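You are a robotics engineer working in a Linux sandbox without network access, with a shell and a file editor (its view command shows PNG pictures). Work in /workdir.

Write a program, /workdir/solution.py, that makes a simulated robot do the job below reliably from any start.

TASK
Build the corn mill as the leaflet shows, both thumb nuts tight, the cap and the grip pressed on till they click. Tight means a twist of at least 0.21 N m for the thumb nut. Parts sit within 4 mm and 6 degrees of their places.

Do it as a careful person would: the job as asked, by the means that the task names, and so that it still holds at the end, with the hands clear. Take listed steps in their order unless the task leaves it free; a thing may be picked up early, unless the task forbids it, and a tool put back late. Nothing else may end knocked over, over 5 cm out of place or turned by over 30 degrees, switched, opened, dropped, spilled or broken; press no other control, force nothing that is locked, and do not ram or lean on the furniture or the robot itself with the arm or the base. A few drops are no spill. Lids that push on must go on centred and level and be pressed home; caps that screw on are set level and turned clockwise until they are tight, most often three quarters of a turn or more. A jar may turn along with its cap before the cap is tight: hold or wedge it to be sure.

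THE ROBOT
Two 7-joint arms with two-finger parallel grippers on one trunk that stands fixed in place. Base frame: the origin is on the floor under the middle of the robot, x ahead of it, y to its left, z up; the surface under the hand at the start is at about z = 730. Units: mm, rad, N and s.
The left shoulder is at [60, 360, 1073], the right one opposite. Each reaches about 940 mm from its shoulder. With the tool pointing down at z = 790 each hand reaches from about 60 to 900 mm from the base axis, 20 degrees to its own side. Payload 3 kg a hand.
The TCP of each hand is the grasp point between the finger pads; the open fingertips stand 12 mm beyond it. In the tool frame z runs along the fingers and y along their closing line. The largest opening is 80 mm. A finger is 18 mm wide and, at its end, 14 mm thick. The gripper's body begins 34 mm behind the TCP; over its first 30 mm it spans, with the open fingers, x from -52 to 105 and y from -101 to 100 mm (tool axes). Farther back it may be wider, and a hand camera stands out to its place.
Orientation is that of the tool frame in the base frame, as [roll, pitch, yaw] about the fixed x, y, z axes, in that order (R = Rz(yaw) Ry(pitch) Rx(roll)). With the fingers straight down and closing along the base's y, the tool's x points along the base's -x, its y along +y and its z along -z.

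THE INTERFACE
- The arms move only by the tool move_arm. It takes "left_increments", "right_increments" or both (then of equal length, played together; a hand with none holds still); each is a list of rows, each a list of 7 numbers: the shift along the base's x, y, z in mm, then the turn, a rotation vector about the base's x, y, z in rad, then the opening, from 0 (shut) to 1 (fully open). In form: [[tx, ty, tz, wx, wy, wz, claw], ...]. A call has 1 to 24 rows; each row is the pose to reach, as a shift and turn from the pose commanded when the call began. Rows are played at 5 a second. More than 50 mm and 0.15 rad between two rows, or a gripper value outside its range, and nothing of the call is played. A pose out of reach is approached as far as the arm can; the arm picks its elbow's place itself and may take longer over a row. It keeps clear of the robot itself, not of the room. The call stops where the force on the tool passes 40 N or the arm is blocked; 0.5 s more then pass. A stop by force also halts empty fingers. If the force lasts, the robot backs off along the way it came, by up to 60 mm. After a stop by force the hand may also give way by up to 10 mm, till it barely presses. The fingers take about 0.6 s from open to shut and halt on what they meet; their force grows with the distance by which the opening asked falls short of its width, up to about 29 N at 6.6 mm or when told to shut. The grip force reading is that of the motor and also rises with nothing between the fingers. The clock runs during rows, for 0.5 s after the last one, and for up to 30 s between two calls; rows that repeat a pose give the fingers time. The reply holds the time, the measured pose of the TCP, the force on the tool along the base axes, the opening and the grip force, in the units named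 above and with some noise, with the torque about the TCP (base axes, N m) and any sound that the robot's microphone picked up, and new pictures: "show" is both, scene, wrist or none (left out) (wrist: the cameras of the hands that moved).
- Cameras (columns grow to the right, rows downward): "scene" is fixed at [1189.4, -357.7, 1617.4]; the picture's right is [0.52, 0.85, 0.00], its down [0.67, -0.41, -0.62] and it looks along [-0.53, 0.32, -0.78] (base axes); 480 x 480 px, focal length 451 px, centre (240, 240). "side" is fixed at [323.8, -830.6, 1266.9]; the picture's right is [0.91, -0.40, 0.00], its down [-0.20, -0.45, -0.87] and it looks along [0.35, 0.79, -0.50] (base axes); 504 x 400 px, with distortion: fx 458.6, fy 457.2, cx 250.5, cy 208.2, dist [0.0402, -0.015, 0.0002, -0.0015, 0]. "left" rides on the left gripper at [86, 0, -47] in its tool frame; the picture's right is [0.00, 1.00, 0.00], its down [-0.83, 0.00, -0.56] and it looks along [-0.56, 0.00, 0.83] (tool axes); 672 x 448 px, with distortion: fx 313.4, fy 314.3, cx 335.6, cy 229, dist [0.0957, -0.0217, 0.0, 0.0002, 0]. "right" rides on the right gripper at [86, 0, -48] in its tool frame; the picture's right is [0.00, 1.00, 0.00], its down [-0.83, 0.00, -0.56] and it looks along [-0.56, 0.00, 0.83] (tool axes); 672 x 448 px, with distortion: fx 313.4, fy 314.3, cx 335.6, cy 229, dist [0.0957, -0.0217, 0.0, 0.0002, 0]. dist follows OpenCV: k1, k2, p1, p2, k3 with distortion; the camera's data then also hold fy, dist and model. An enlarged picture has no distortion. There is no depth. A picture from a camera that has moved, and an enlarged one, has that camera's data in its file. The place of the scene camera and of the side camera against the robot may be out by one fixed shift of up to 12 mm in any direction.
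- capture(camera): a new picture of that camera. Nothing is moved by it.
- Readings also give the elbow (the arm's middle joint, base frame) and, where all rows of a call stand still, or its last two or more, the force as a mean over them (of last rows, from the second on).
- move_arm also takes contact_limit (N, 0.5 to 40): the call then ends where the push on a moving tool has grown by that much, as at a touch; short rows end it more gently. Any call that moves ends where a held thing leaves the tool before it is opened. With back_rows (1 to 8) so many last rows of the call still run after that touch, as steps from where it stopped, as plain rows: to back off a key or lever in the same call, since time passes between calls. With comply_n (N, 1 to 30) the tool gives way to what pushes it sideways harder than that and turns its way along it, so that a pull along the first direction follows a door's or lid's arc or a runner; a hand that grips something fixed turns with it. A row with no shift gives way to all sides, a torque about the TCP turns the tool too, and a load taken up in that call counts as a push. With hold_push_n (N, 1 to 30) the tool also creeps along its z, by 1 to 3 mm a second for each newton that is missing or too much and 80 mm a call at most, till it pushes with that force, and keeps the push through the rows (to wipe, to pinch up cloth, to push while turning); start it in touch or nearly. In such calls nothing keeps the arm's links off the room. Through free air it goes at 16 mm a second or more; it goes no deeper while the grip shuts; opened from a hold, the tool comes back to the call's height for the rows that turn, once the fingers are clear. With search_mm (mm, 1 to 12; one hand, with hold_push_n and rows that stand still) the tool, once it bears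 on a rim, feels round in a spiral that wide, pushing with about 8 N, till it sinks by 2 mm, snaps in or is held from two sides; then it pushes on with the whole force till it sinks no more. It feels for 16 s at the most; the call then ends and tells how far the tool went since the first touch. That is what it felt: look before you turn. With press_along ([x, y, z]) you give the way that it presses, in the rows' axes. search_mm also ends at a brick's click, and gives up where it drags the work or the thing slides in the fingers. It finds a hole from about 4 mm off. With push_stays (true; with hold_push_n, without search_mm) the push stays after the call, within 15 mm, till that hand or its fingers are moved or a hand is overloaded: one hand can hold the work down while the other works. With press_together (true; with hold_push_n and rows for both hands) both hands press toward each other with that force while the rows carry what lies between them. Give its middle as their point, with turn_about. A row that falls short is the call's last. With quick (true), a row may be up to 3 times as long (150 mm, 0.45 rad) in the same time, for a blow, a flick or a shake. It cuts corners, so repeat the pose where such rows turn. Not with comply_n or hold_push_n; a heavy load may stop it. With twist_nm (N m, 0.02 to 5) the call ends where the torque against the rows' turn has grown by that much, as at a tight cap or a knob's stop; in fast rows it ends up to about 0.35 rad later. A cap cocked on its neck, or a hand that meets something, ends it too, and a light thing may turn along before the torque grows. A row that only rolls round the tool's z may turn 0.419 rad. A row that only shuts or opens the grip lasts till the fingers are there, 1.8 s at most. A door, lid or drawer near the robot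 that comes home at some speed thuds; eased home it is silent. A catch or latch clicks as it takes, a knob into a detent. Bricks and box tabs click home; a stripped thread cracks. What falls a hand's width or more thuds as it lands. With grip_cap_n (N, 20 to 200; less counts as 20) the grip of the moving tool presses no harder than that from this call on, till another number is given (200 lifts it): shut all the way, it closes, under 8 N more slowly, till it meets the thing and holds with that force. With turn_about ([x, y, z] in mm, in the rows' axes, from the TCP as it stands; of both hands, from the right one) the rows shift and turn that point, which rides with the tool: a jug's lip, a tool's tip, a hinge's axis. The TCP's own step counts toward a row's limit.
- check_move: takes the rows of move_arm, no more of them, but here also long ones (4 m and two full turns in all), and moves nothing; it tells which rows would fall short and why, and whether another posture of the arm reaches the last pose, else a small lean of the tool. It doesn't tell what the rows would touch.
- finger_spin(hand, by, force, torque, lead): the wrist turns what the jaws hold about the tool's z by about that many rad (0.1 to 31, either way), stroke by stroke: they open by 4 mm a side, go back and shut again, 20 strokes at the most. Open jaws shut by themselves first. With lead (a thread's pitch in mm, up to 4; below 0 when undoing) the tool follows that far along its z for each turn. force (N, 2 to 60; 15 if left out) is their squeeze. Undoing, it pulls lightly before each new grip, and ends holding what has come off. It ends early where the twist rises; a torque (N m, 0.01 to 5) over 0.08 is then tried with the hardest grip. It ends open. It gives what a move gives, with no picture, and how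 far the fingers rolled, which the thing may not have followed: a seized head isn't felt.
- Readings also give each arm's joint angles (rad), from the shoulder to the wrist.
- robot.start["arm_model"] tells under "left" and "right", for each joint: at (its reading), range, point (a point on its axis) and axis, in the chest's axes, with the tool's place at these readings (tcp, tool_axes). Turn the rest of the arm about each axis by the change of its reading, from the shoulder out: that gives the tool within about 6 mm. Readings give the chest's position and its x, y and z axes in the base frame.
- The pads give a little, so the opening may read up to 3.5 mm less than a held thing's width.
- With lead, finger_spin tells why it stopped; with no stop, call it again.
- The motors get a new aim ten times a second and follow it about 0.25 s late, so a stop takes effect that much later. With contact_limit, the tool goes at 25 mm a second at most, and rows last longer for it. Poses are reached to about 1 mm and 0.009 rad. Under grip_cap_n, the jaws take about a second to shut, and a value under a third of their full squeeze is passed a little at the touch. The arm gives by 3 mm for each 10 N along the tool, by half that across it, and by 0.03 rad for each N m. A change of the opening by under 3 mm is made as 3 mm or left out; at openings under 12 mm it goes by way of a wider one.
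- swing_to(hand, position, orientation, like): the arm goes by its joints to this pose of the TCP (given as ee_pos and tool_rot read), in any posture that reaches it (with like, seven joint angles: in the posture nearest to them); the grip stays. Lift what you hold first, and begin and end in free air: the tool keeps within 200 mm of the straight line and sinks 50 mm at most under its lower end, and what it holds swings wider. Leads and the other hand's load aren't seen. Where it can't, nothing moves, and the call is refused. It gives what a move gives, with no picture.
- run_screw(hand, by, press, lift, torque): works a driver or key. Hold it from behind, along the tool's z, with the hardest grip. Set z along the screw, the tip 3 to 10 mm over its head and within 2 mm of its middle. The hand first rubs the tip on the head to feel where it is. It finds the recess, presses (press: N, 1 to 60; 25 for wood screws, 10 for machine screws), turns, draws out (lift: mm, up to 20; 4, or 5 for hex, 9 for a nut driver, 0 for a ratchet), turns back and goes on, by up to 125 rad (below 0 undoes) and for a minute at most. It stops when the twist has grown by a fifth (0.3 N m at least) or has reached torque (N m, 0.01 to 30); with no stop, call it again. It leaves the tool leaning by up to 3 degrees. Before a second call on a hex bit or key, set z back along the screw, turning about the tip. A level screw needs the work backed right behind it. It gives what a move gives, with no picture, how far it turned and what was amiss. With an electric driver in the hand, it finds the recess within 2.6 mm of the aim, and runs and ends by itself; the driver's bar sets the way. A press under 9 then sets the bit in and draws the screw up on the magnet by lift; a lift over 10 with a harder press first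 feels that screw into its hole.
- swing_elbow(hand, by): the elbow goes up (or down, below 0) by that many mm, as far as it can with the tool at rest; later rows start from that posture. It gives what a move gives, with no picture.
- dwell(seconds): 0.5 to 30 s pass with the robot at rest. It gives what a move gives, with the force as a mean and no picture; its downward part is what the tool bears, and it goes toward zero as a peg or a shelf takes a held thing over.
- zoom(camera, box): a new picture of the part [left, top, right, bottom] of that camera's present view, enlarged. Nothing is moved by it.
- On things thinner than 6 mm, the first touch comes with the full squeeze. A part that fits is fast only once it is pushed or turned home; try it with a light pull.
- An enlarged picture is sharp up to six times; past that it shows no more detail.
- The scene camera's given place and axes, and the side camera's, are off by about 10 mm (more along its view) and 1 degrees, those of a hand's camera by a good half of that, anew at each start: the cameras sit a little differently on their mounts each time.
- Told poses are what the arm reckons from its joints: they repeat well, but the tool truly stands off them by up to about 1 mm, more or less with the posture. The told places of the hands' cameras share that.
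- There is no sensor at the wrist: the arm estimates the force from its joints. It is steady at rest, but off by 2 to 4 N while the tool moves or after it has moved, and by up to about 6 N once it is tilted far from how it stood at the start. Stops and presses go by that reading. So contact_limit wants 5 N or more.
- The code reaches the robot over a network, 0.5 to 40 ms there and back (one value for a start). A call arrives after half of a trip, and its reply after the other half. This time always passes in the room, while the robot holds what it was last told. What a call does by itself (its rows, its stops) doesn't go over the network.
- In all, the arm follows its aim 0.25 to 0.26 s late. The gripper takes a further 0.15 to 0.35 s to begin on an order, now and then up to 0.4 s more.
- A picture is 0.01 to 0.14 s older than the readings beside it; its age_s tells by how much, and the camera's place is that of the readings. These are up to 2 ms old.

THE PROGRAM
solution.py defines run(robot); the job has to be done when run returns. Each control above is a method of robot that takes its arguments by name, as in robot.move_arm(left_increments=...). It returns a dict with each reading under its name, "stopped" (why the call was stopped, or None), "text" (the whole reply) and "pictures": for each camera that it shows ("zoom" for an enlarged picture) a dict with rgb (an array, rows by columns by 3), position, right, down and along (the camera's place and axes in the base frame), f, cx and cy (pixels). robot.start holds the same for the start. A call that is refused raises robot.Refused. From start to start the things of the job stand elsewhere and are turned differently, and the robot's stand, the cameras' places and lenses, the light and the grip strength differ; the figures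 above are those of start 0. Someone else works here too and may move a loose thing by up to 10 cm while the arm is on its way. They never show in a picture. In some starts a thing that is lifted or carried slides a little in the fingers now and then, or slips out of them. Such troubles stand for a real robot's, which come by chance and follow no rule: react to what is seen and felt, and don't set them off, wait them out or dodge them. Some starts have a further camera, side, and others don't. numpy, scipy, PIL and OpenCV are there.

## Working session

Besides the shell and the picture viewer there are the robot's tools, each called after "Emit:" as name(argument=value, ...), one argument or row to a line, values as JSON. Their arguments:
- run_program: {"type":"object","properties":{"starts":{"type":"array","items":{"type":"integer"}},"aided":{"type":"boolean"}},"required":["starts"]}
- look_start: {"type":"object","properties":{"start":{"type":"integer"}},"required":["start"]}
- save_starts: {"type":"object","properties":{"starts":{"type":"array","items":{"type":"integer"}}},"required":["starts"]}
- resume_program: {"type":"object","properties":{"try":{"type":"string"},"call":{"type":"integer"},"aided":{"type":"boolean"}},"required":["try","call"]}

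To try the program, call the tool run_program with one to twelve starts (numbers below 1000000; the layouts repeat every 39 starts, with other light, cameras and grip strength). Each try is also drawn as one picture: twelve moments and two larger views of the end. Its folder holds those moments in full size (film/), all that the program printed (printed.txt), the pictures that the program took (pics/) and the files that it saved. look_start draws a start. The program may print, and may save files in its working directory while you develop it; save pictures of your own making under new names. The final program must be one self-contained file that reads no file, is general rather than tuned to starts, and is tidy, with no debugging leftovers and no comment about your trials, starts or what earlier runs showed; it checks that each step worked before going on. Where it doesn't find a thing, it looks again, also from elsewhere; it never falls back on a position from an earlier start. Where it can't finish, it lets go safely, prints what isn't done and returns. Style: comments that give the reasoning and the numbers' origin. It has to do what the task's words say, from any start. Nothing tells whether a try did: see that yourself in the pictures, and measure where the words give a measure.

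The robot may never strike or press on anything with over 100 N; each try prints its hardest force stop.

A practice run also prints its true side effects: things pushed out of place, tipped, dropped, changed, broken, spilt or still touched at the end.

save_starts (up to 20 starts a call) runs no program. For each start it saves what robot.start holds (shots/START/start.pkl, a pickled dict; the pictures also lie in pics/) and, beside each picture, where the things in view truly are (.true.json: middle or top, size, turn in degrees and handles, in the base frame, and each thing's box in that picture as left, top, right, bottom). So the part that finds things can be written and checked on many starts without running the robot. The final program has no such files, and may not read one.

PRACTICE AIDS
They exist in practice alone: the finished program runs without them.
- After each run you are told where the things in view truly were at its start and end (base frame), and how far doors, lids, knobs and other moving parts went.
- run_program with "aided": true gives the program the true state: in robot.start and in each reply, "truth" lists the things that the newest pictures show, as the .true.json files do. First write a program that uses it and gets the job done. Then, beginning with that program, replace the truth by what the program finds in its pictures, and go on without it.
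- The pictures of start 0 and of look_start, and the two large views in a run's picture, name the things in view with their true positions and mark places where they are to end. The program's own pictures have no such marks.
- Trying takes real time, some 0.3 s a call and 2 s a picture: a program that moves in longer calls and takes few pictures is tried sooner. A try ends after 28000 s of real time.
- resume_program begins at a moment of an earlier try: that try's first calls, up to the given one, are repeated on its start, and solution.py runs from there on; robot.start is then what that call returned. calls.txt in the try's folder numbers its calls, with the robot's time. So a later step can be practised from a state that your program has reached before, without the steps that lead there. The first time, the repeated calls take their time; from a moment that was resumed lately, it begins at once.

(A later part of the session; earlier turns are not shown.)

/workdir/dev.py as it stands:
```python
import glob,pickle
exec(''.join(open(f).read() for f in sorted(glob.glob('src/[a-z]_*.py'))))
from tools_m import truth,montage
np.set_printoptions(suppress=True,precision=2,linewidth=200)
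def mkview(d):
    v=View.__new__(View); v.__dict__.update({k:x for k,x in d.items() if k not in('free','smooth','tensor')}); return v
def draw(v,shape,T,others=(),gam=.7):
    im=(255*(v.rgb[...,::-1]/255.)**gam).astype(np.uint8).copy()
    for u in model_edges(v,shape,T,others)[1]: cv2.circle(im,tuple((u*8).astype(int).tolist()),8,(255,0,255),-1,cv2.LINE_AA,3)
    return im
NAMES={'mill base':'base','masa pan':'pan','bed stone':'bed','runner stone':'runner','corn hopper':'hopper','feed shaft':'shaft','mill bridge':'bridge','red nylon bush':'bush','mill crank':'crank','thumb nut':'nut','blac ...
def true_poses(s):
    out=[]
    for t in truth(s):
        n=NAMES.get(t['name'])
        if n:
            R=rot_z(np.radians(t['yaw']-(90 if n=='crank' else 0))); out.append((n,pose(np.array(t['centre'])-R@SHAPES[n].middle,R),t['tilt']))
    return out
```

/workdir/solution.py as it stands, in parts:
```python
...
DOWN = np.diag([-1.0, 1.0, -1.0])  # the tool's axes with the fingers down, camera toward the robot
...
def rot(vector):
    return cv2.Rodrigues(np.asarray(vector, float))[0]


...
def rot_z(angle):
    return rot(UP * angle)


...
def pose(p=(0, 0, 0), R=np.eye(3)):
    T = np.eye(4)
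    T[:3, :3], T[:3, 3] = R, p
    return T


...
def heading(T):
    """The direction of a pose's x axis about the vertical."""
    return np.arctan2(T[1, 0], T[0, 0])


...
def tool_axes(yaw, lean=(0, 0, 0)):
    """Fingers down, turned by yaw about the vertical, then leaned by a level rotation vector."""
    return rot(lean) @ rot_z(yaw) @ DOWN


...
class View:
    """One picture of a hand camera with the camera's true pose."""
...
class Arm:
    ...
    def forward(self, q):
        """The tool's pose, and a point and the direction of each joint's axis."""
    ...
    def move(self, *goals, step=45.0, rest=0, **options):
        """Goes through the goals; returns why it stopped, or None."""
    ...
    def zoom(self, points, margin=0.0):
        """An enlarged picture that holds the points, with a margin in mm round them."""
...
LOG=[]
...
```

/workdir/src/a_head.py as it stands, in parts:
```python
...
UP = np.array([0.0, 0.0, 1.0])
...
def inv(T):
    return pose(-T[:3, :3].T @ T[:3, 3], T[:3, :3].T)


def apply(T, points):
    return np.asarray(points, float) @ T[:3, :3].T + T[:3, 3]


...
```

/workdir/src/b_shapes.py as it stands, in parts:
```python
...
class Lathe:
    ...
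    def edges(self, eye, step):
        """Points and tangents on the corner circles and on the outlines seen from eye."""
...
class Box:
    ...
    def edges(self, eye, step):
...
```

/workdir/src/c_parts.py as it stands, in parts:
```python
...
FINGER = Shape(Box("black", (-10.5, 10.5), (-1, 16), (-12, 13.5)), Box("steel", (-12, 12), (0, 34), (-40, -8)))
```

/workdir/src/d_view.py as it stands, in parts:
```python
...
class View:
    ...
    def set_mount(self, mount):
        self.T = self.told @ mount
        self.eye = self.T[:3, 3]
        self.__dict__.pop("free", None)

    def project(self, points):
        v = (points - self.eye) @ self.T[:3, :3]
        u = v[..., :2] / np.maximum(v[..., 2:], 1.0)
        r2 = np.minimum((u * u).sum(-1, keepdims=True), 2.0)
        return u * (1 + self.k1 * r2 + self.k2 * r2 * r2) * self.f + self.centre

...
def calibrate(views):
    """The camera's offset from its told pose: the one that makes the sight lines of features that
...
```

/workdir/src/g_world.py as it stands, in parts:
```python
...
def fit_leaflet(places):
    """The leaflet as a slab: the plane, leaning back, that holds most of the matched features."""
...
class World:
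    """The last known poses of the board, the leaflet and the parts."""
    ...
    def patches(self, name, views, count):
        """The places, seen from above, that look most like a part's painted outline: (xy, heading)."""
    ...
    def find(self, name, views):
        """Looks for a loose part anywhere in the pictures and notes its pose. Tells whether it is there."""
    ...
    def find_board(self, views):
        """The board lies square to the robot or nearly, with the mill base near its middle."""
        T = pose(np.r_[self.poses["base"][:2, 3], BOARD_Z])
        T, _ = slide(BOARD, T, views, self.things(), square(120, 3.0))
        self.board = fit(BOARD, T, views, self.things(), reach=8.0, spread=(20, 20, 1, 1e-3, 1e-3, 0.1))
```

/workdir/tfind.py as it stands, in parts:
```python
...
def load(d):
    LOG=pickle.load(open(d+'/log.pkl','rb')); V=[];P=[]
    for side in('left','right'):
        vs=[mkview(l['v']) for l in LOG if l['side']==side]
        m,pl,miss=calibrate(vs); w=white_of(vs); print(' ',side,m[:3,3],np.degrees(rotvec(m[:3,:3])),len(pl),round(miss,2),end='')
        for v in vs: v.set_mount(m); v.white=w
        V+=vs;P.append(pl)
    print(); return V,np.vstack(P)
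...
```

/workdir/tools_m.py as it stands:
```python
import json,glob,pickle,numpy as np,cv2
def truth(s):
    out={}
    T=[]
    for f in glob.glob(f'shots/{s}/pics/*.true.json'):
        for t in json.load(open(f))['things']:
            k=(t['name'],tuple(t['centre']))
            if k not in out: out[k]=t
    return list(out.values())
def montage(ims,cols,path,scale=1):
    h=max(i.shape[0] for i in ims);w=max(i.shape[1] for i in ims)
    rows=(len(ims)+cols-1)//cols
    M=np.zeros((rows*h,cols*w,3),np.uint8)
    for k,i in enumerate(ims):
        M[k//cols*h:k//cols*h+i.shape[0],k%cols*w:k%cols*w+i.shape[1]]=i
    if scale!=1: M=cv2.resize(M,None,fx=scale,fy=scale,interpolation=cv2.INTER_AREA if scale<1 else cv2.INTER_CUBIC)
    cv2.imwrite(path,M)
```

View /workdir/start0/pics/000_scene.png

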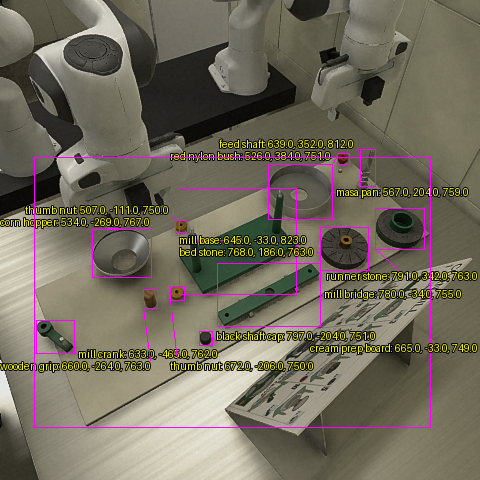

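```bash
cd /workdir && pkill -f tfind.py; sleep 1; (OMP_NUM_THREADS=1 python3 tfind.py 1 11 13 18 > /tmp/tfa.txt 2>&1 &) ; OMP_NUM_THREADS=1 python3 tfind.py 22 29 34 36 > /tmp/tfb.txt 2>&1; sleep 10; cat /tmp/tfa.txt /tmp/tfb.txt
```

```text
1  left [-2.9   4.24  8.6 ] [ 0.08  0.05 -0.12] 470 0.38  right [ 0.07  8.58 -7.83] [-0.09  0.1   0.55] 727 0.34
  leaflet [[856.0, 142.0, 730.0], [907.0, -300.0, 730.0]] 60.2 t 2
   board [670. -26. 742.] base q0.58 e2.4 3s; **bridge q0.65 e3.0 2s; **runner NONE 0.13; **bed q0.77 e3.3 1s; crank q0.74 e1.7 1s; bush q0.79 e1.5 1s; **nut1 q0.62 e2.0 t8/0 1s; nut2 q0.69 e2.6 1s; **grip q0.65 e4.3 1s; **cap q0.66 e2.6 t10/0 1s; pan q0.63 e2.6 7s; hopper q0.74 e2.1 11s; **shaft q0.75 e297.4 3s; 
11  left [ 7.33  5.74 -9.39] [ 0.4   0.05 -0.39] 1278 0.35  right [ 5.39  2.   -5.36] [-0.05  0.34 -0.2 ] 964 0.35
  leaflet [[887.0, 237.0, 730.0], [884.0, -191.0, 730.0]] 59.6 t 3
   board [671.  75. 740.] base q0.68 e2.5 3s; bridge q0.81 e1.4 2s; **runner NONE 0.13; bed q0.81 e1.6 1s; crank q0.73 e1.0 2s; bush q0.82 e1.0 t8/8 1s; nut1 q0.75 e1.1 1s; nut2 q0.74 e1.3 1s; grip q0.72 e1.4 t4/0 1s; **cap q0.65 e2.0 t8/0 1s; pan q0.73 e0.7 7s; hopper q0.62 e1.0 t18/19 17s; **shaft q0.50 e698.6 t5/0 4s; 
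13  left [2.42 1.3  8.25] [0.41 0.74 0.15] 2050 0.29  right [-3.76  2.33 -3.02] [0.97 0.12 0.06] 955 0.36
  leaflet [[839.0, 168.0, 730.0], [814.0, -256.0, 730.0]] 60.0 t 3
   board [620. -26. 740.] base q0.75 e1.9 3s; bridge q0.84 e1.5 2s; runner q0.82 e1.2 3s; bed q0.81 e1.4 1s; crank q0.74 e1.6 2s; bush q0.83 e1.9 1s; nut1 q0.73 e1.0 1s; nut2 q0.82 e1.7 1s; **grip q0.57 e7.1 t4/89 1s; cap q0.74 e1.4 1s; pan q0.67 e1.2 7s; hopper q0.75 e1.5 16s; **shaft q0.62 e272.1 t5/0 4s; 
18  left [-0.41 -3.07  2.52] [ 0.08 -0.43  0.12] 1036 0.37  right [-3.26  3.07 -1.47] [ 0.17  0.45 -0.42] 1583 0.31
  leaflet [[838.0, 186.0, 730.0], [826.0, -234.0, 730.0]] 60.0 t 3
   board [621.  25. 740.] base q0.73 e2.7 3s; bridge q0.83 e1.1 2s; runner q0.86 e2.0 4s; bed q0.85 e1.3 1s; crank q0.68 e1.4 t4/0 2s; bush q0.85 e2.4 1s; nut1 q0.82 e1.5 1s; nut2 q0.66 e1.2 t4/0 1s; grip q0.70 e2.3 1s; cap q0.68 e2.1 1s; pan q0.71 e1.2 9s; hopper q0.70 e1.4 t19/19 16s; **shaft q0.47 e367.9 t4/0 5s; 
22  left [2.5  0.92 4.36] [ 0.03  0.   -0.2 ] 1088 0.39  right [10.95  2.7  -5.28] [-0.14 -0.27  0.32] 932 0.43
  leaflet [[922.0, 155.0, 730.0], [854.0, -258.0, 730.0]] 59.8 t 4
   board [670. -26. 742.] base q0.65 e2.4 3s; bridge q0.78 e1.2 2s; **runner NONE 0.13; bed q0.75 e1.7 1s; crank q0.66 e2.5 1s; bush q0.78 e1.5 1s; nut1 q0.80 e1.5 1s; nut2 q0.69 e1.1 1s; grip q0.74 e3.0 t88/90 2s; **cap q0.63 e1.8 t9/0 1s; pan q0.65 e1.4 7s; hopper q0.67 e1.7 12s; **shaft q0.59 e491.5 5s; 
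29  left [-2.56  3.49 -5.12] [-0.53  0.38  0.14] 757 0.35  right [-3.22  2.32  3.66] [ 0.23 -0.   -0.45] 520 0.39
  leaflet [[918.0, 270.0, 730.0], [953.0, -151.0, 730.0]] 60.1 t 2
   board [720.  76. 741.] base q0.68 e1.7 3s; bridge q0.75 e0.8 2s; **runner NONE 0.13; bed q0.82 e0.3 1s; crank q0.68 e1.8 2s; bush q0.87 e2.5 1s; nut1 q0.77 e1.8 t4/0 1s; nut2 q0.68 e1.0 1s; grip q0.70 e0.9 t90/90 2s; **cap q0.65 e0.8 t6/0 1s; pan q0.69 e0.9 7s; hopper q0.70 e1.2 18s; **shaft q0.72 e489.8 4s; 
34  left [ 2.91  2.72 -8.57] [-0.37  0.17  0.28] 426 0.47  right [ -0.36   0.77 -10.48] [-0.44  0.75 -0.49] 712 0.4
  leaflet [[907.0, 194.0, 730.0], [987.0, -218.0, 730.0]] 59.7 t 2
   board [722.  25. 740.] base q0.63 e1.5 3s; bridge q0.60 e2.4 2s; **runner NONE 0.13; bed q0.79 e2.5 1s; crank q0.75 e1.0 t22/21 3s; bush q0.85 e2.0 1s; nut1 q0.74 e0.9 1s; nut2 q0.55 e1.9 t55/52 3s; grip q0.70 e2.8 1s; cap q0.68 e0.3 1s; pan q0.71 e1.1 8s; hopper q0.64 e2.7 20s; **shaft q0.71 e491.2 6s; 
36  left [ -1.96   0.5  -11.63] [ 0.13 -0.14  0.  ] 1379 0.32  right [-2.68 -0.77 -2.24] [0.02 0.24 0.67] 938 0.41
  leaflet [[825.0, 258.0, 730.0], [847.0, -190.0, 730.0]] 59.7 t 4
   board [621.  24. 742.] base q0.69 e2.6 4s; bridge q0.78 e2.2 2s; runner q0.81 e1.7 3s; bed q0.78 e1.8 1s; crank q0.68 e2.2 t17/18 3s; bush q0.82 e2.5 1s; nut1 q0.72 e1.3 1s; nut2 q0.74 e1.7 1s; grip q0.71 e2.2 1s; **cap q0.71 e2.1 t8/0 1s; pan q0.66 e1.7 7s; hopper q0.71 e1.9 t20/20 16s; **shaft q0.38 e639.6 t10/0 5s; 
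```

```bash
cd /workdir && cat > t4.py <<'E'
from tfind import *
ims=[]
for d,s in(('runs/009_start1',1),('runs/010_start22',22),('runs/010_start34',34)):
    V,P=load(d); W=World(); W.leaflet=fit_leaflet(P); TP=true_poses(s)
    for n in ['base']: W.find(n,V)
    W.find_board(V)
    T=[b for a,b,c in TP if a=='runner'][0]
    print(s,T[:3,3],[b[:3,3] for a,b,c in TP if a=='bed'],W.patches('runner',V,5))
    for v in V[:7]:
        u=v.project(T[:3,3]+UP*20).astype(int)
        im=(255*(v.rgb[...,::-1]/255.)**.7).astype(np.uint8)
        im=cv2.copyMakeBorder(im,400,400,400,400,0); u=np.clip(u,-200,800)+400
        ims.append(im[u[1]-90:u[1]+90,u[0]-90:u[0]+90])
montage(ims,7,'m1.png',1.3)
E
python3 t4.py
```

```text
  left [-2.9   4.24  8.6 ] [ 0.08  0.05 -0.12] 470 0.38  right [ 0.07  8.58 -7.83] [-0.09  0.1   0.55] 727 0.34
1 [782. 423. 741.] [array([770., 195., 742.])] [(array([768., 194.]), 0.0), (array([ 528., -434.]), 0.0), (array([ 950., -522.]), 0.0), (array([ 656., -516.]), 0.0), (array([ 650., -536.]), 0.0)]
  left [2.5  0.92 4.36] [ 0.03  0.   -0.2 ] 1088 0.39  right [10.95  2.7  -5.28] [-0.14 -0.27  0.32] 932 0.43
22 [815. 334. 742.] [array([770., 195., 742.])] [(array([768., 196.]), 0.0), (array([1018., -522.]), 0.0), (array([ 982., -524.]), 0.0), (array([ 932., -524.]), 0.0), (array([820., 336.]), 0.0)]
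  left [ 2.91  2.72 -8.57] [-0.37  0.17  0.28] 426 0.47  right [ -0.36   0.77 -10.48] [-0.44  0.75 -0.49] 712 0.4
34 [862. 398. 742.] [array([820., 245., 742.])] [(array([820., 246.]), 0.0), (array([1024., -476.]), 0.0), (array([ 644., -202.]), 0.0), (array([ 694., -472.]), 0.0), (array([868., 400.]), 0.0)]
```

View /workdir/m1.png

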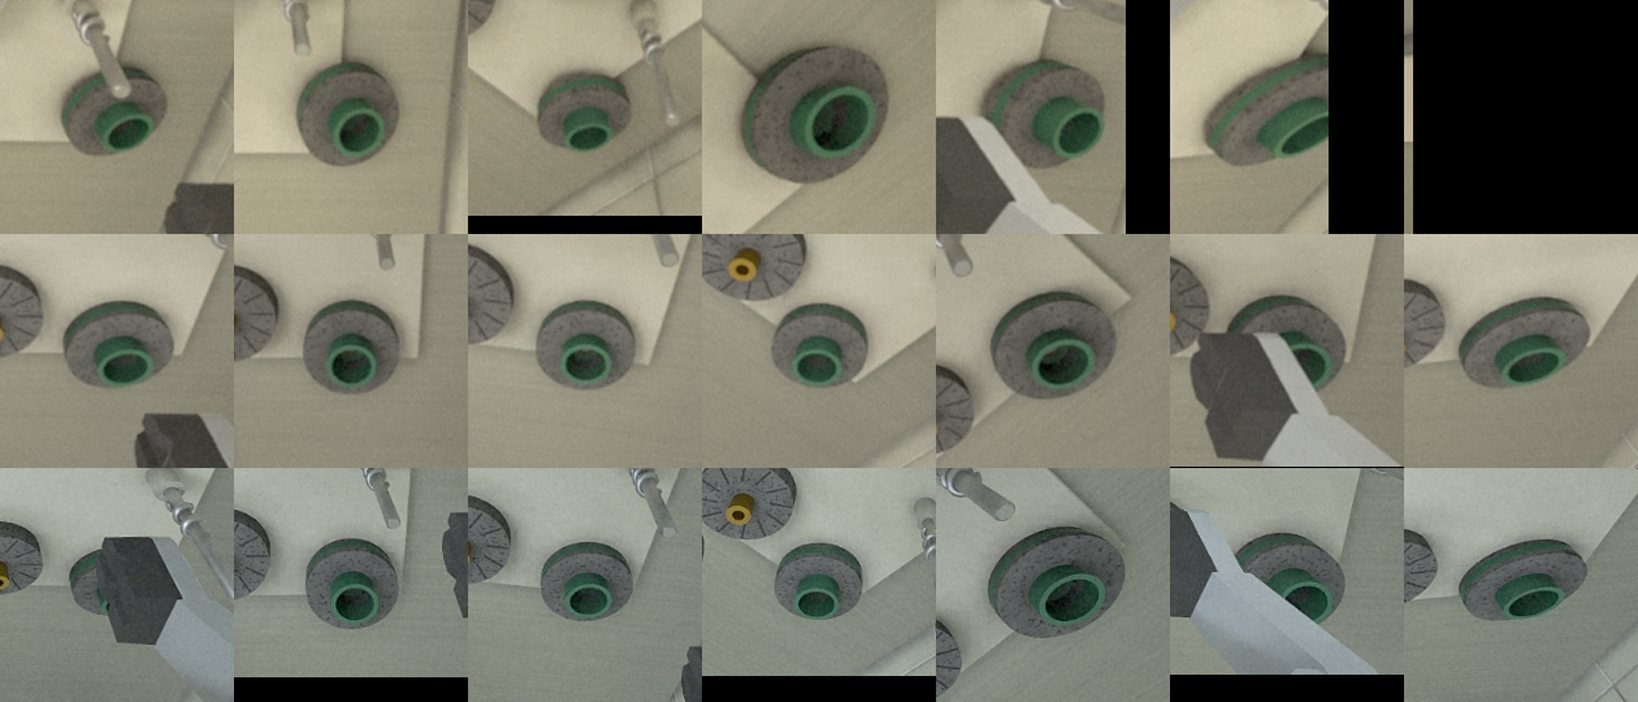

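```bash
cd /workdir && for d in runs/00[3-8]*; do echo $d $(ls $d/pics/*.png | wc -l); done; python3 - <<'E'
from tools_m import *
fs=[f for f in sorted(glob.glob('runs/00[3-8]*/pics/*.png')) if '/000_' not in f]
ims=[]
for f in fs:
    i=cv2.resize(cv2.imread(f),(168,112),interpolation=cv2.INTER_AREA); cv2.putText(i,f[5:8]+'/'+f.split('/')[-1][:3],(2,12),0,.45,(0,255,255),1); ims.append(i)
montage(ims,11,'m1.png')
E
```

```text
runs/003_start0 8
runs/004_start0 13
runs/005_start0 5
runs/006_start0 20
runs/007_start0 116
runs/008_start0 68
```

View /workdir/m1.png

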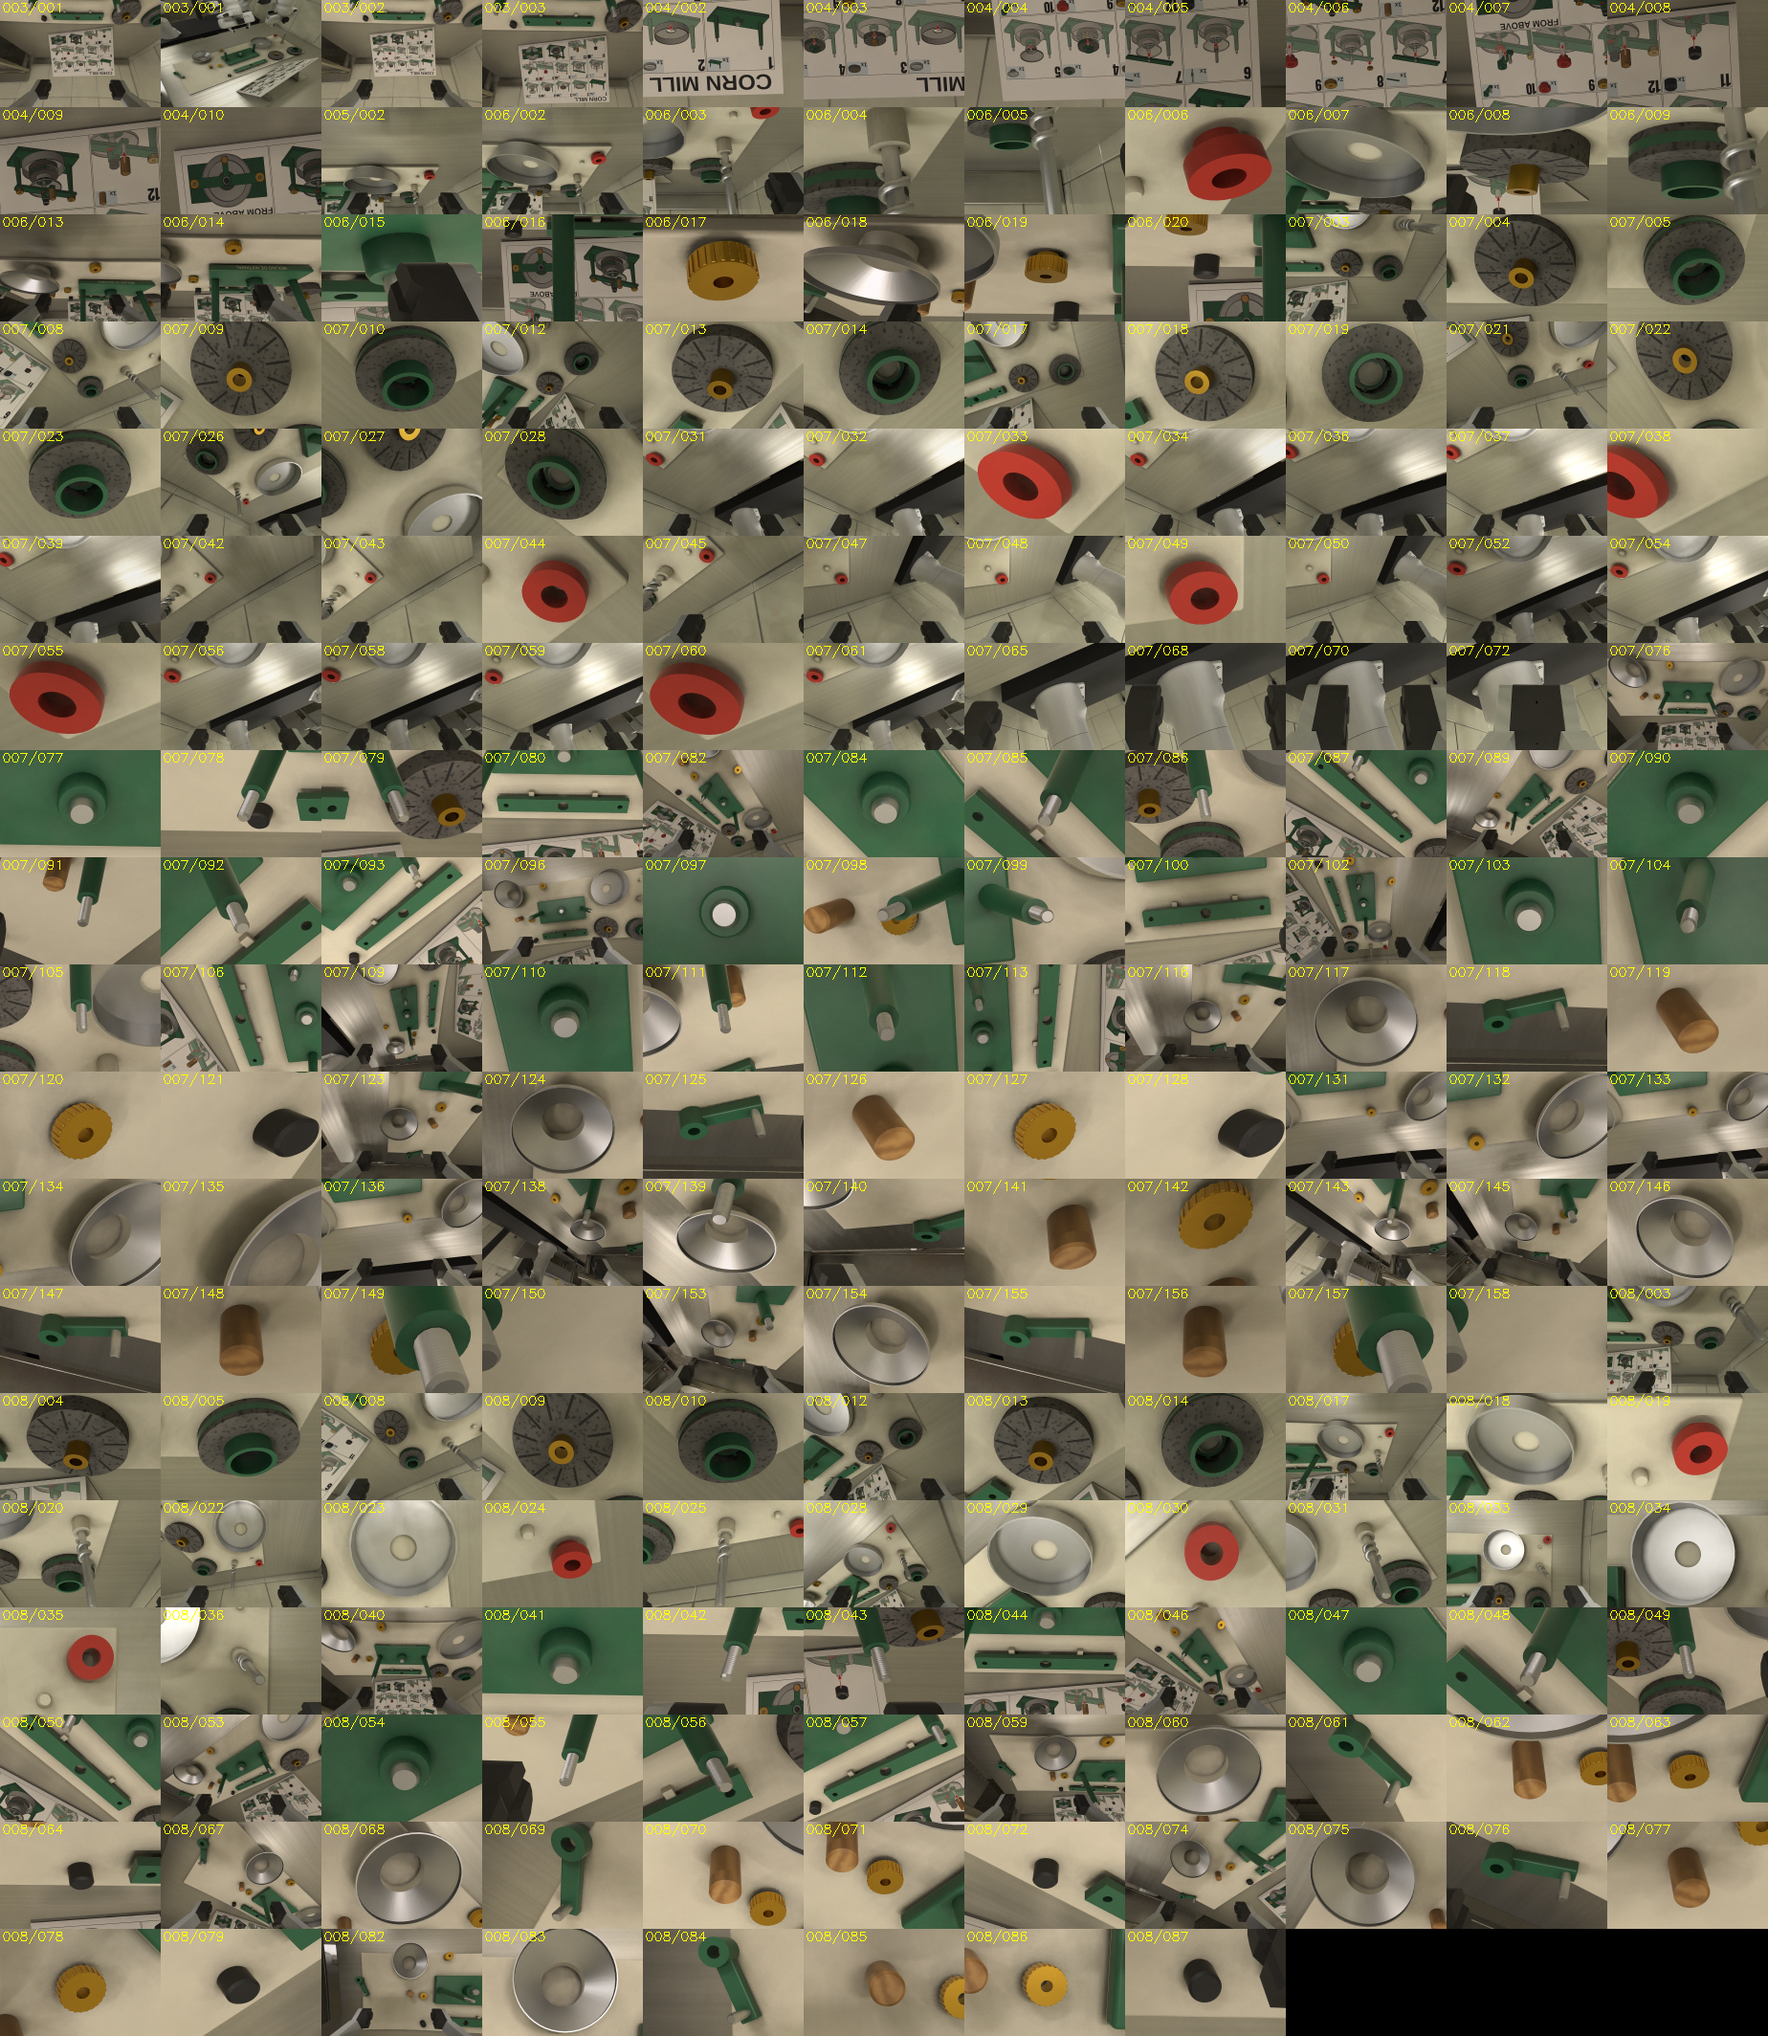

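```bash
cd /workdir && cat > build.sh <<'E'
#!/bin/bash
# usage: build.sh [extra.py]  -> solution.py
cat src/[a-z]_*.py "$@" > solution.py && python3 -m py_compile solution.py && wc -l solution.py
E
chmod +x build.sh && cat > x_hand.py <<'E'
import pickle
def run(robot):
    L,R=Arm(robot,'left'),Arm(robot,'right'); LOG=[]
    R.move(pose((600,-260,1060),rot([1.57+0.0,0,0])@rot([-0.6,0,0])@rot_z(-np.pi/2)@DOWN@rot([0,0,0])) if False else pose((600,-260,1060),rot([0.9,0,0])@rot_z(-np.pi/2)@DOWN@np.eye(3)) if False else pose((600,-200,1060),rot_z(np.pi/2)@rot([0,-0.85,0])@DOWN),rest=1)
    for yaw,gap in((0,80),(-np.pi/2,80),(-np.pi/2,20),(np.pi/2,80)):
        L.opening=gap
        L.move(pose((600,130,1000),tool_axes(yaw)),rest=3)
        v=R.zoom([L.p+UP*90],150)
        LOG.append(dict(v=v.__dict__,T=L.T,q=L.q,gap=L.gap,fw=L.forward(L.q)))
    pickle.dump(LOG,open('log.pkl','wb'))
E
./build.sh x_hand.py; python3 - <<'E'
from tools_m import *
ims=[cv2.imread(f) for f in ['runs/006_start0/pics/'+x for x in sorted(__import__('os').listdir('runs/006_start0/pics')) if x.endswith('png') and x[:3] in('003','004','005')]]
ims+=[cv2.imread(glob.glob('runs/008_start0/pics/%s*.png'%k)[0]) for k in('020','025','031')]
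montage([(255*(i/255.)**.7).astype(np.uint8) for i in ims],3,'m1.png',0.8)
E
```

```text
850 solution.py
```

Emit:
run_program(
  starts=[0],
)

```text
start 0: the program ran to its end; ended at 18 s after 10 calls; force stops 0; side effects: none; picture: runs/011_start0/film.png
truly, at the start (base frame, mm): mill base middle [645.0, -33.0, 823.0], turned -91.0 degrees; masa pan middle [567.0, 204.0, 759.0], turned -102.0 degrees; bed stone middle [768.0, 186.0, 763.0], turned -91.0 degrees; runner stone middle [791.0, 342.0, 763.0], turned -35.0 degrees; corn hopper middle [534.0, -269.0, 767.0], turned 23.0 degrees; feed shaft middle [639.0, 352.0, 812.0], turned -91.0 degrees; mill bridge middle [780.0, -34.0, 755.0], turned -91.0 degrees; red nylon bush middle [526.0, 384.0, 751.0], turned -42.0 degrees; mill crank middle [633.0, -465.0, 762.0], turned 112.0 degrees; thumb nut middle [672.0, -206.0, 750.0], turned -45.0 degrees; thumb nut middle [507.0, -111.0, 750.0], turned -36.0 degrees; black shaft cap middle [797.0, -204.0, 751.0], turned -105.0 degrees; wooden grip middle [660.0, -264.0, 763.0], turned -100.0 degrees; cream prep board middle [665.0, -33.0, 749.0], turned -91.0 degrees
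truly, at the end (base frame, mm): mill base middle [645.0, -33.0, 823.0], turned -91.0 degrees; masa pan middle [567.0, 204.0, 759.0], turned -102.0 degrees; bed stone middle [768.0, 186.0, 763.0], turned -91.0 degrees; runner stone middle [791.0, 342.0, 763.0], turned -35.0 degrees; corn hopper middle [534.0, -269.0, 767.0], turned 23.0 degrees; feed shaft middle [639.0, 352.0, 812.0], turned -91.0 degrees; mill bridge middle [780.0, -34.0, 755.0], turned -91.0 degrees; red nylon bush middle [526.0, 384.0, 751.0], turned -42.0 degrees; mill crank middle [633.0, -465.0, 762.0], turned 112.0 degrees; thumb nut middle [672.0, -206.0, 750.0], turned -45.0 degrees; thumb nut middle [507.0, -111.0, 750.0], turned -36.0 degrees; black shaft cap middle [797.0, -204.0, 751.0], turned -105.0 degrees; wooden grip middle [660.0, -264.0, 763.0], turned -100.0 degrees; cream prep board middle [665.0, -33.0, 749.0], turned -91.0 degrees
```

View /workdir/m1.png

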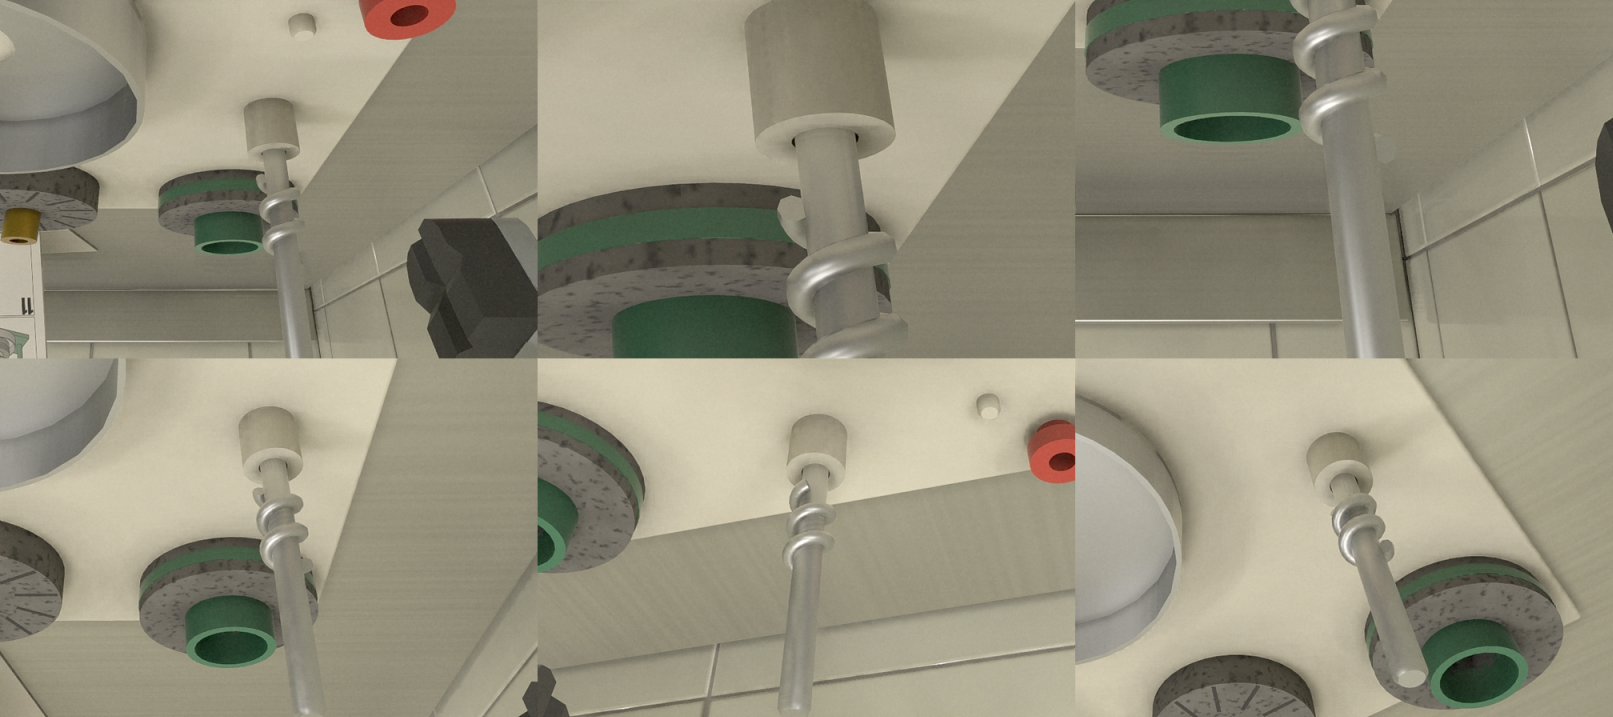

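```bash
cd /workdir && cat > t5.py <<'E'
from dev import *
LOG=pickle.load(open('runs/011_start0/log.pkl','rb'))
V=[mkview(l['v']) for l in pickle.load(open('runs/009_start0/log.pkl','rb')) if l['side']=='right']
m=calibrate(V)[0]
ims=[]
boxes=[Box('x',(-32,32),(-102,102),(-95,-34)),Box('x',(32,105),(-45,45),(-95,-34)),Box('x',(-52,-32),(-35,35),(-95,-34))]
for l in LOG:
    v=mkview(l['v']); v.set_mount(m)
    im=(255*(v.rgb[...,::-1]/255.)**.6).astype(np.uint8).copy()
    im=cv2.resize(im,None,fx=1.4,fy=1.4,interpolation=cv2.INTER_CUBIC)
    for b,c in zip(boxes,((255,0,255),(0,255,255),(255,255,0))):
        for u in v.project(apply(l['T'],b.edges(None,4)[0])): cv2.circle(im,tuple(((u+.5)*1.4).astype(int).tolist()),1,c,-1)
    for s in(0,np.pi):
      for b in FINGER.solids:
        for u in v.project(apply(l['T']@pose(R=rot_z(s))@pose((0,l['gap']/2,0)),b.edges(None,3)[0])): cv2.circle(im,tuple(((u+.5)*1.4).astype(int).tolist()),1,(0,0,255),-1)
    print(apply(inv(l['T']),l['fw'][1]).round().tolist())
    ims.append(im[::-1,::-1].copy())
montage(ims,2,'m1.png')
E
python3 t5.py
```

```text
[[539.0, 230.0, -73.0], [539.0, 230.0, -73.0], [481.0, 216.0, -383.0], [407.0, 183.0, -368.0], [80.0, 36.0, -207.0], [80.0, 36.0, -207.0], [-0.0, -0.0, -100.0]]
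[[230.0, -540.0, -72.0], [230.0, -540.0, -72.0], [224.0, -478.0, -382.0], [191.0, -404.0, -366.0], [39.0, -79.0, -207.0], [39.0, -79.0, -207.0], [0.0, 0.0, -100.0]]
[[230.0, -540.0, -73.0], [230.0, -540.0, -73.0], [224.0, -478.0, -382.0], [190.0, -404.0, -367.0], [38.0, -79.0, -207.0], [38.0, -79.0, -207.0], [-1.0, -0.0, -100.0]]
[[-230.0, 540.0, -72.0], [-230.0, 540.0, -72.0], [-208.0, 485.0, -383.0], [-176.0, 410.0, -367.0], [-34.0, 81.0, -207.0], [-34.0, 81.0, -207.0], [0.0, 0.0, -100.0]]
```

View /workdir/m1.png

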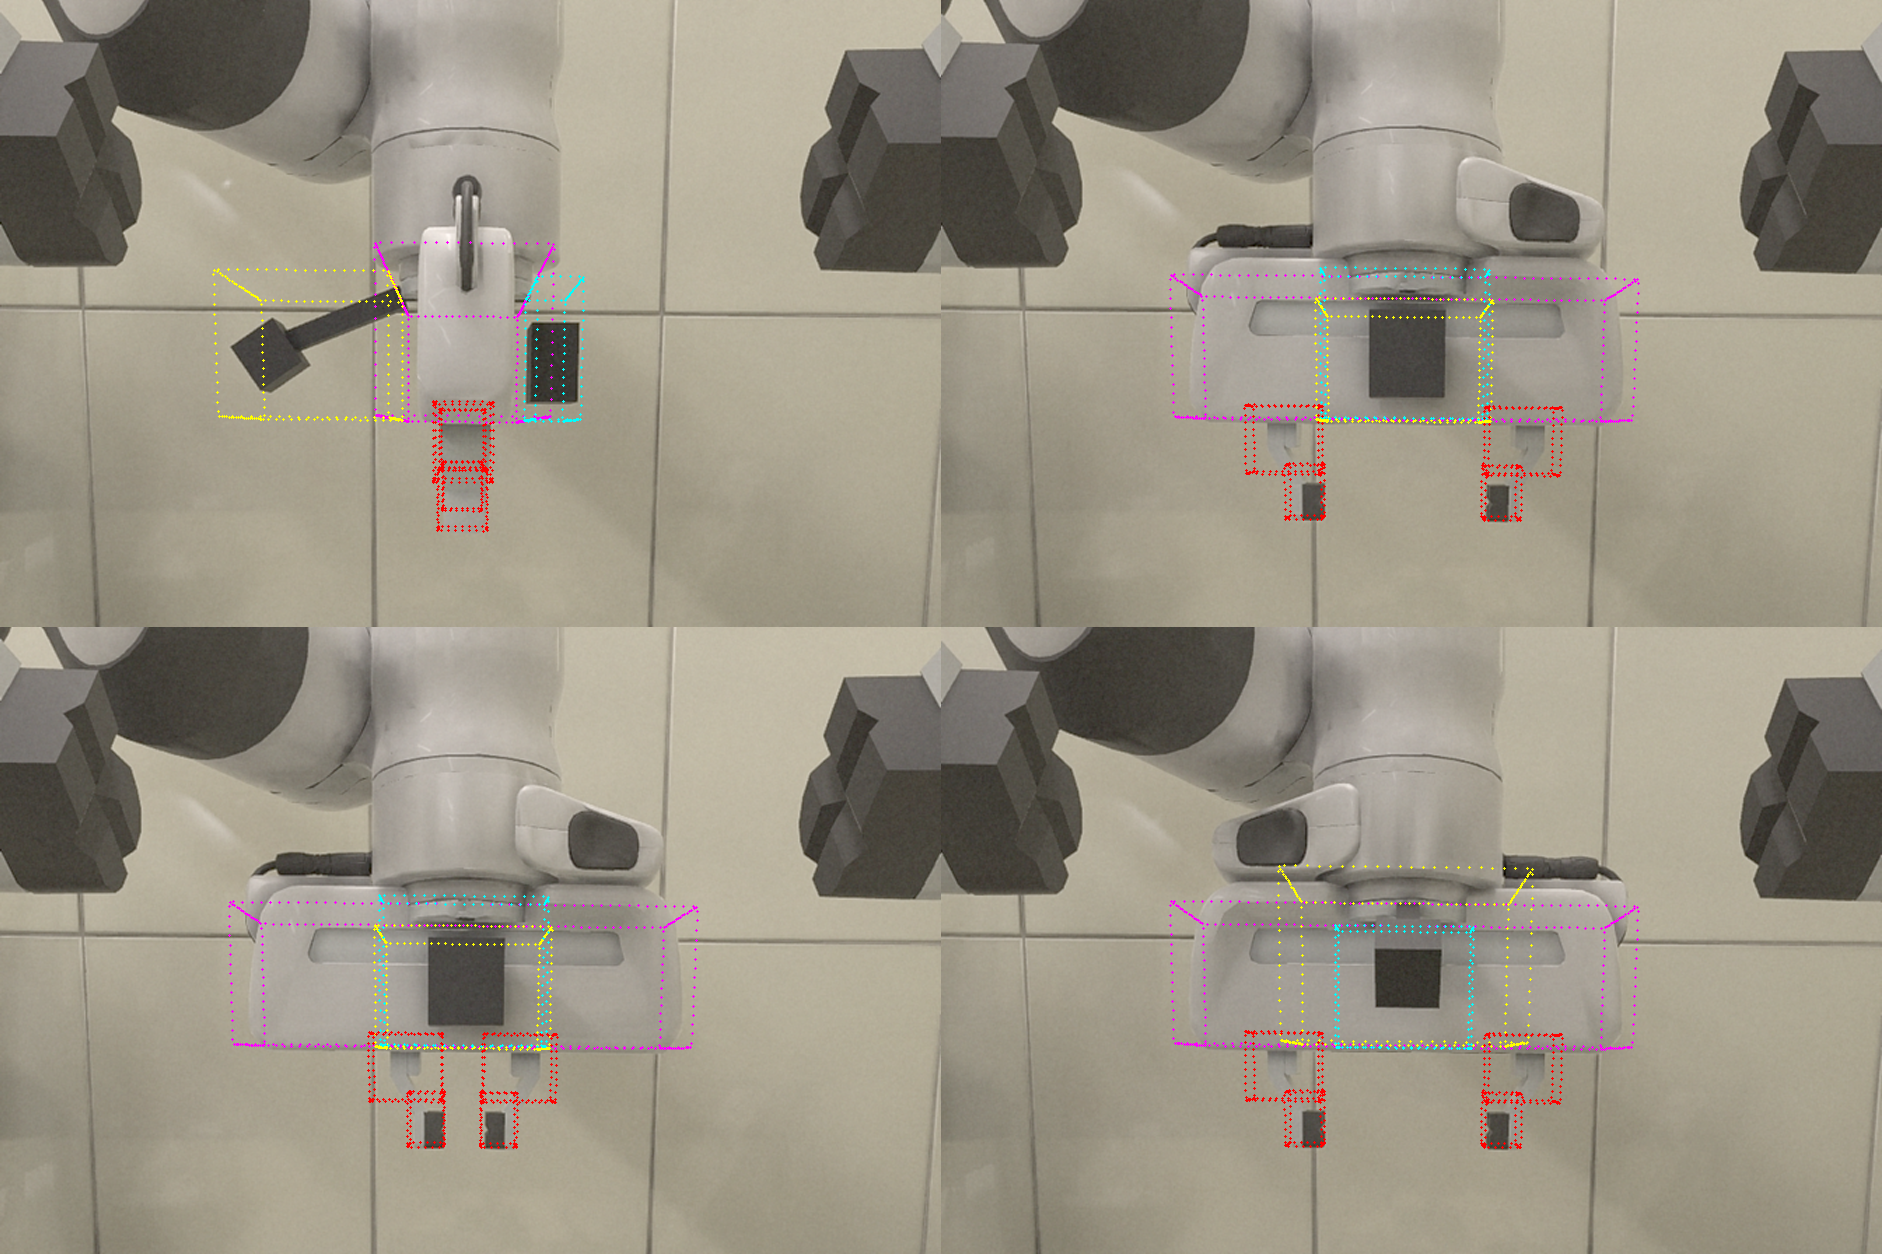

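```bash
cd /workdir
python3 - <<'E'
from dev import *
ims=[]
for s in (0,1,33,38):
    T=[b for a,b,c in true_poses(s) if a=='base'][0]; print(s,np.degrees(heading(T)))
    st=pickle.load(open(f'shots/{s}/start.pkl','rb'))
    for cam in ('scene','side'):
        if cam not in st['pictures']: ims.append(np.zeros((10,10,3),np.uint8)); continue
        v=View(st['pictures'][cam],np.eye(4),None,80); print(cam,v.eye)
        u=v.project(T[:3,3]).astype(int); im=(255*(v.rgb[...,::-1]/255.)**.6).astype(np.uint8)
        im=cv2.copyMakeBorder(im,100,100,100,100,0);u+=100
        ims.append(cv2.resize(im[u[1]-60:u[1]+50,u[0]-80:u[0]+80],None,fx=3,fy=3,interpolation=cv2.INTER_CUBIC))
for d,s in (('runs/009_start0',0),('runs/009_start1',1)):
    T=[b for a,b,c in true_poses(s) if a=='base'][0]
    L=pickle.load(open(d+'/log.pkl','rb'))
    for k in (7,13):
        v=mkview(L[k]['v']); u=v.project(T[:3,3]).astype(int); im=(255*(v.rgb[...,::-1]/255.)**.6).astype(np.uint8)
        im=cv2.copyMakeBorder(im,200,200,200,200,0);u+=200
        ims.append(cv2.resize(im[u[1]-110:u[1]+110,u[0]-160:u[0]+160][::-1,::-1],None,fx=1.5,fy=1.5,interpolation=cv2.INTER_CUBIC))
montage(ims,4,'m1.png')
E
```

```text
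0 -91.0
scene [1189.4 -357.7 1617.4]
side [ 323.8 -830.6 1266.9]
1 107.0
scene [1242.7  209.8 1635.3]
side [ 321.1 -898.1 1197.9]
33 -78.0
scene [ 806.2 -588.9 1599.6]
side [  10.1 -636.6 1196.9]
38 -105.00000000000001
scene [1030.7 -714.2 1868.7]
side [ 193.2 -752.2 1195.6]Traceback (most recent call last):
  File "<stdin>", line 16, in <module>
IndexError: list index out of range
```

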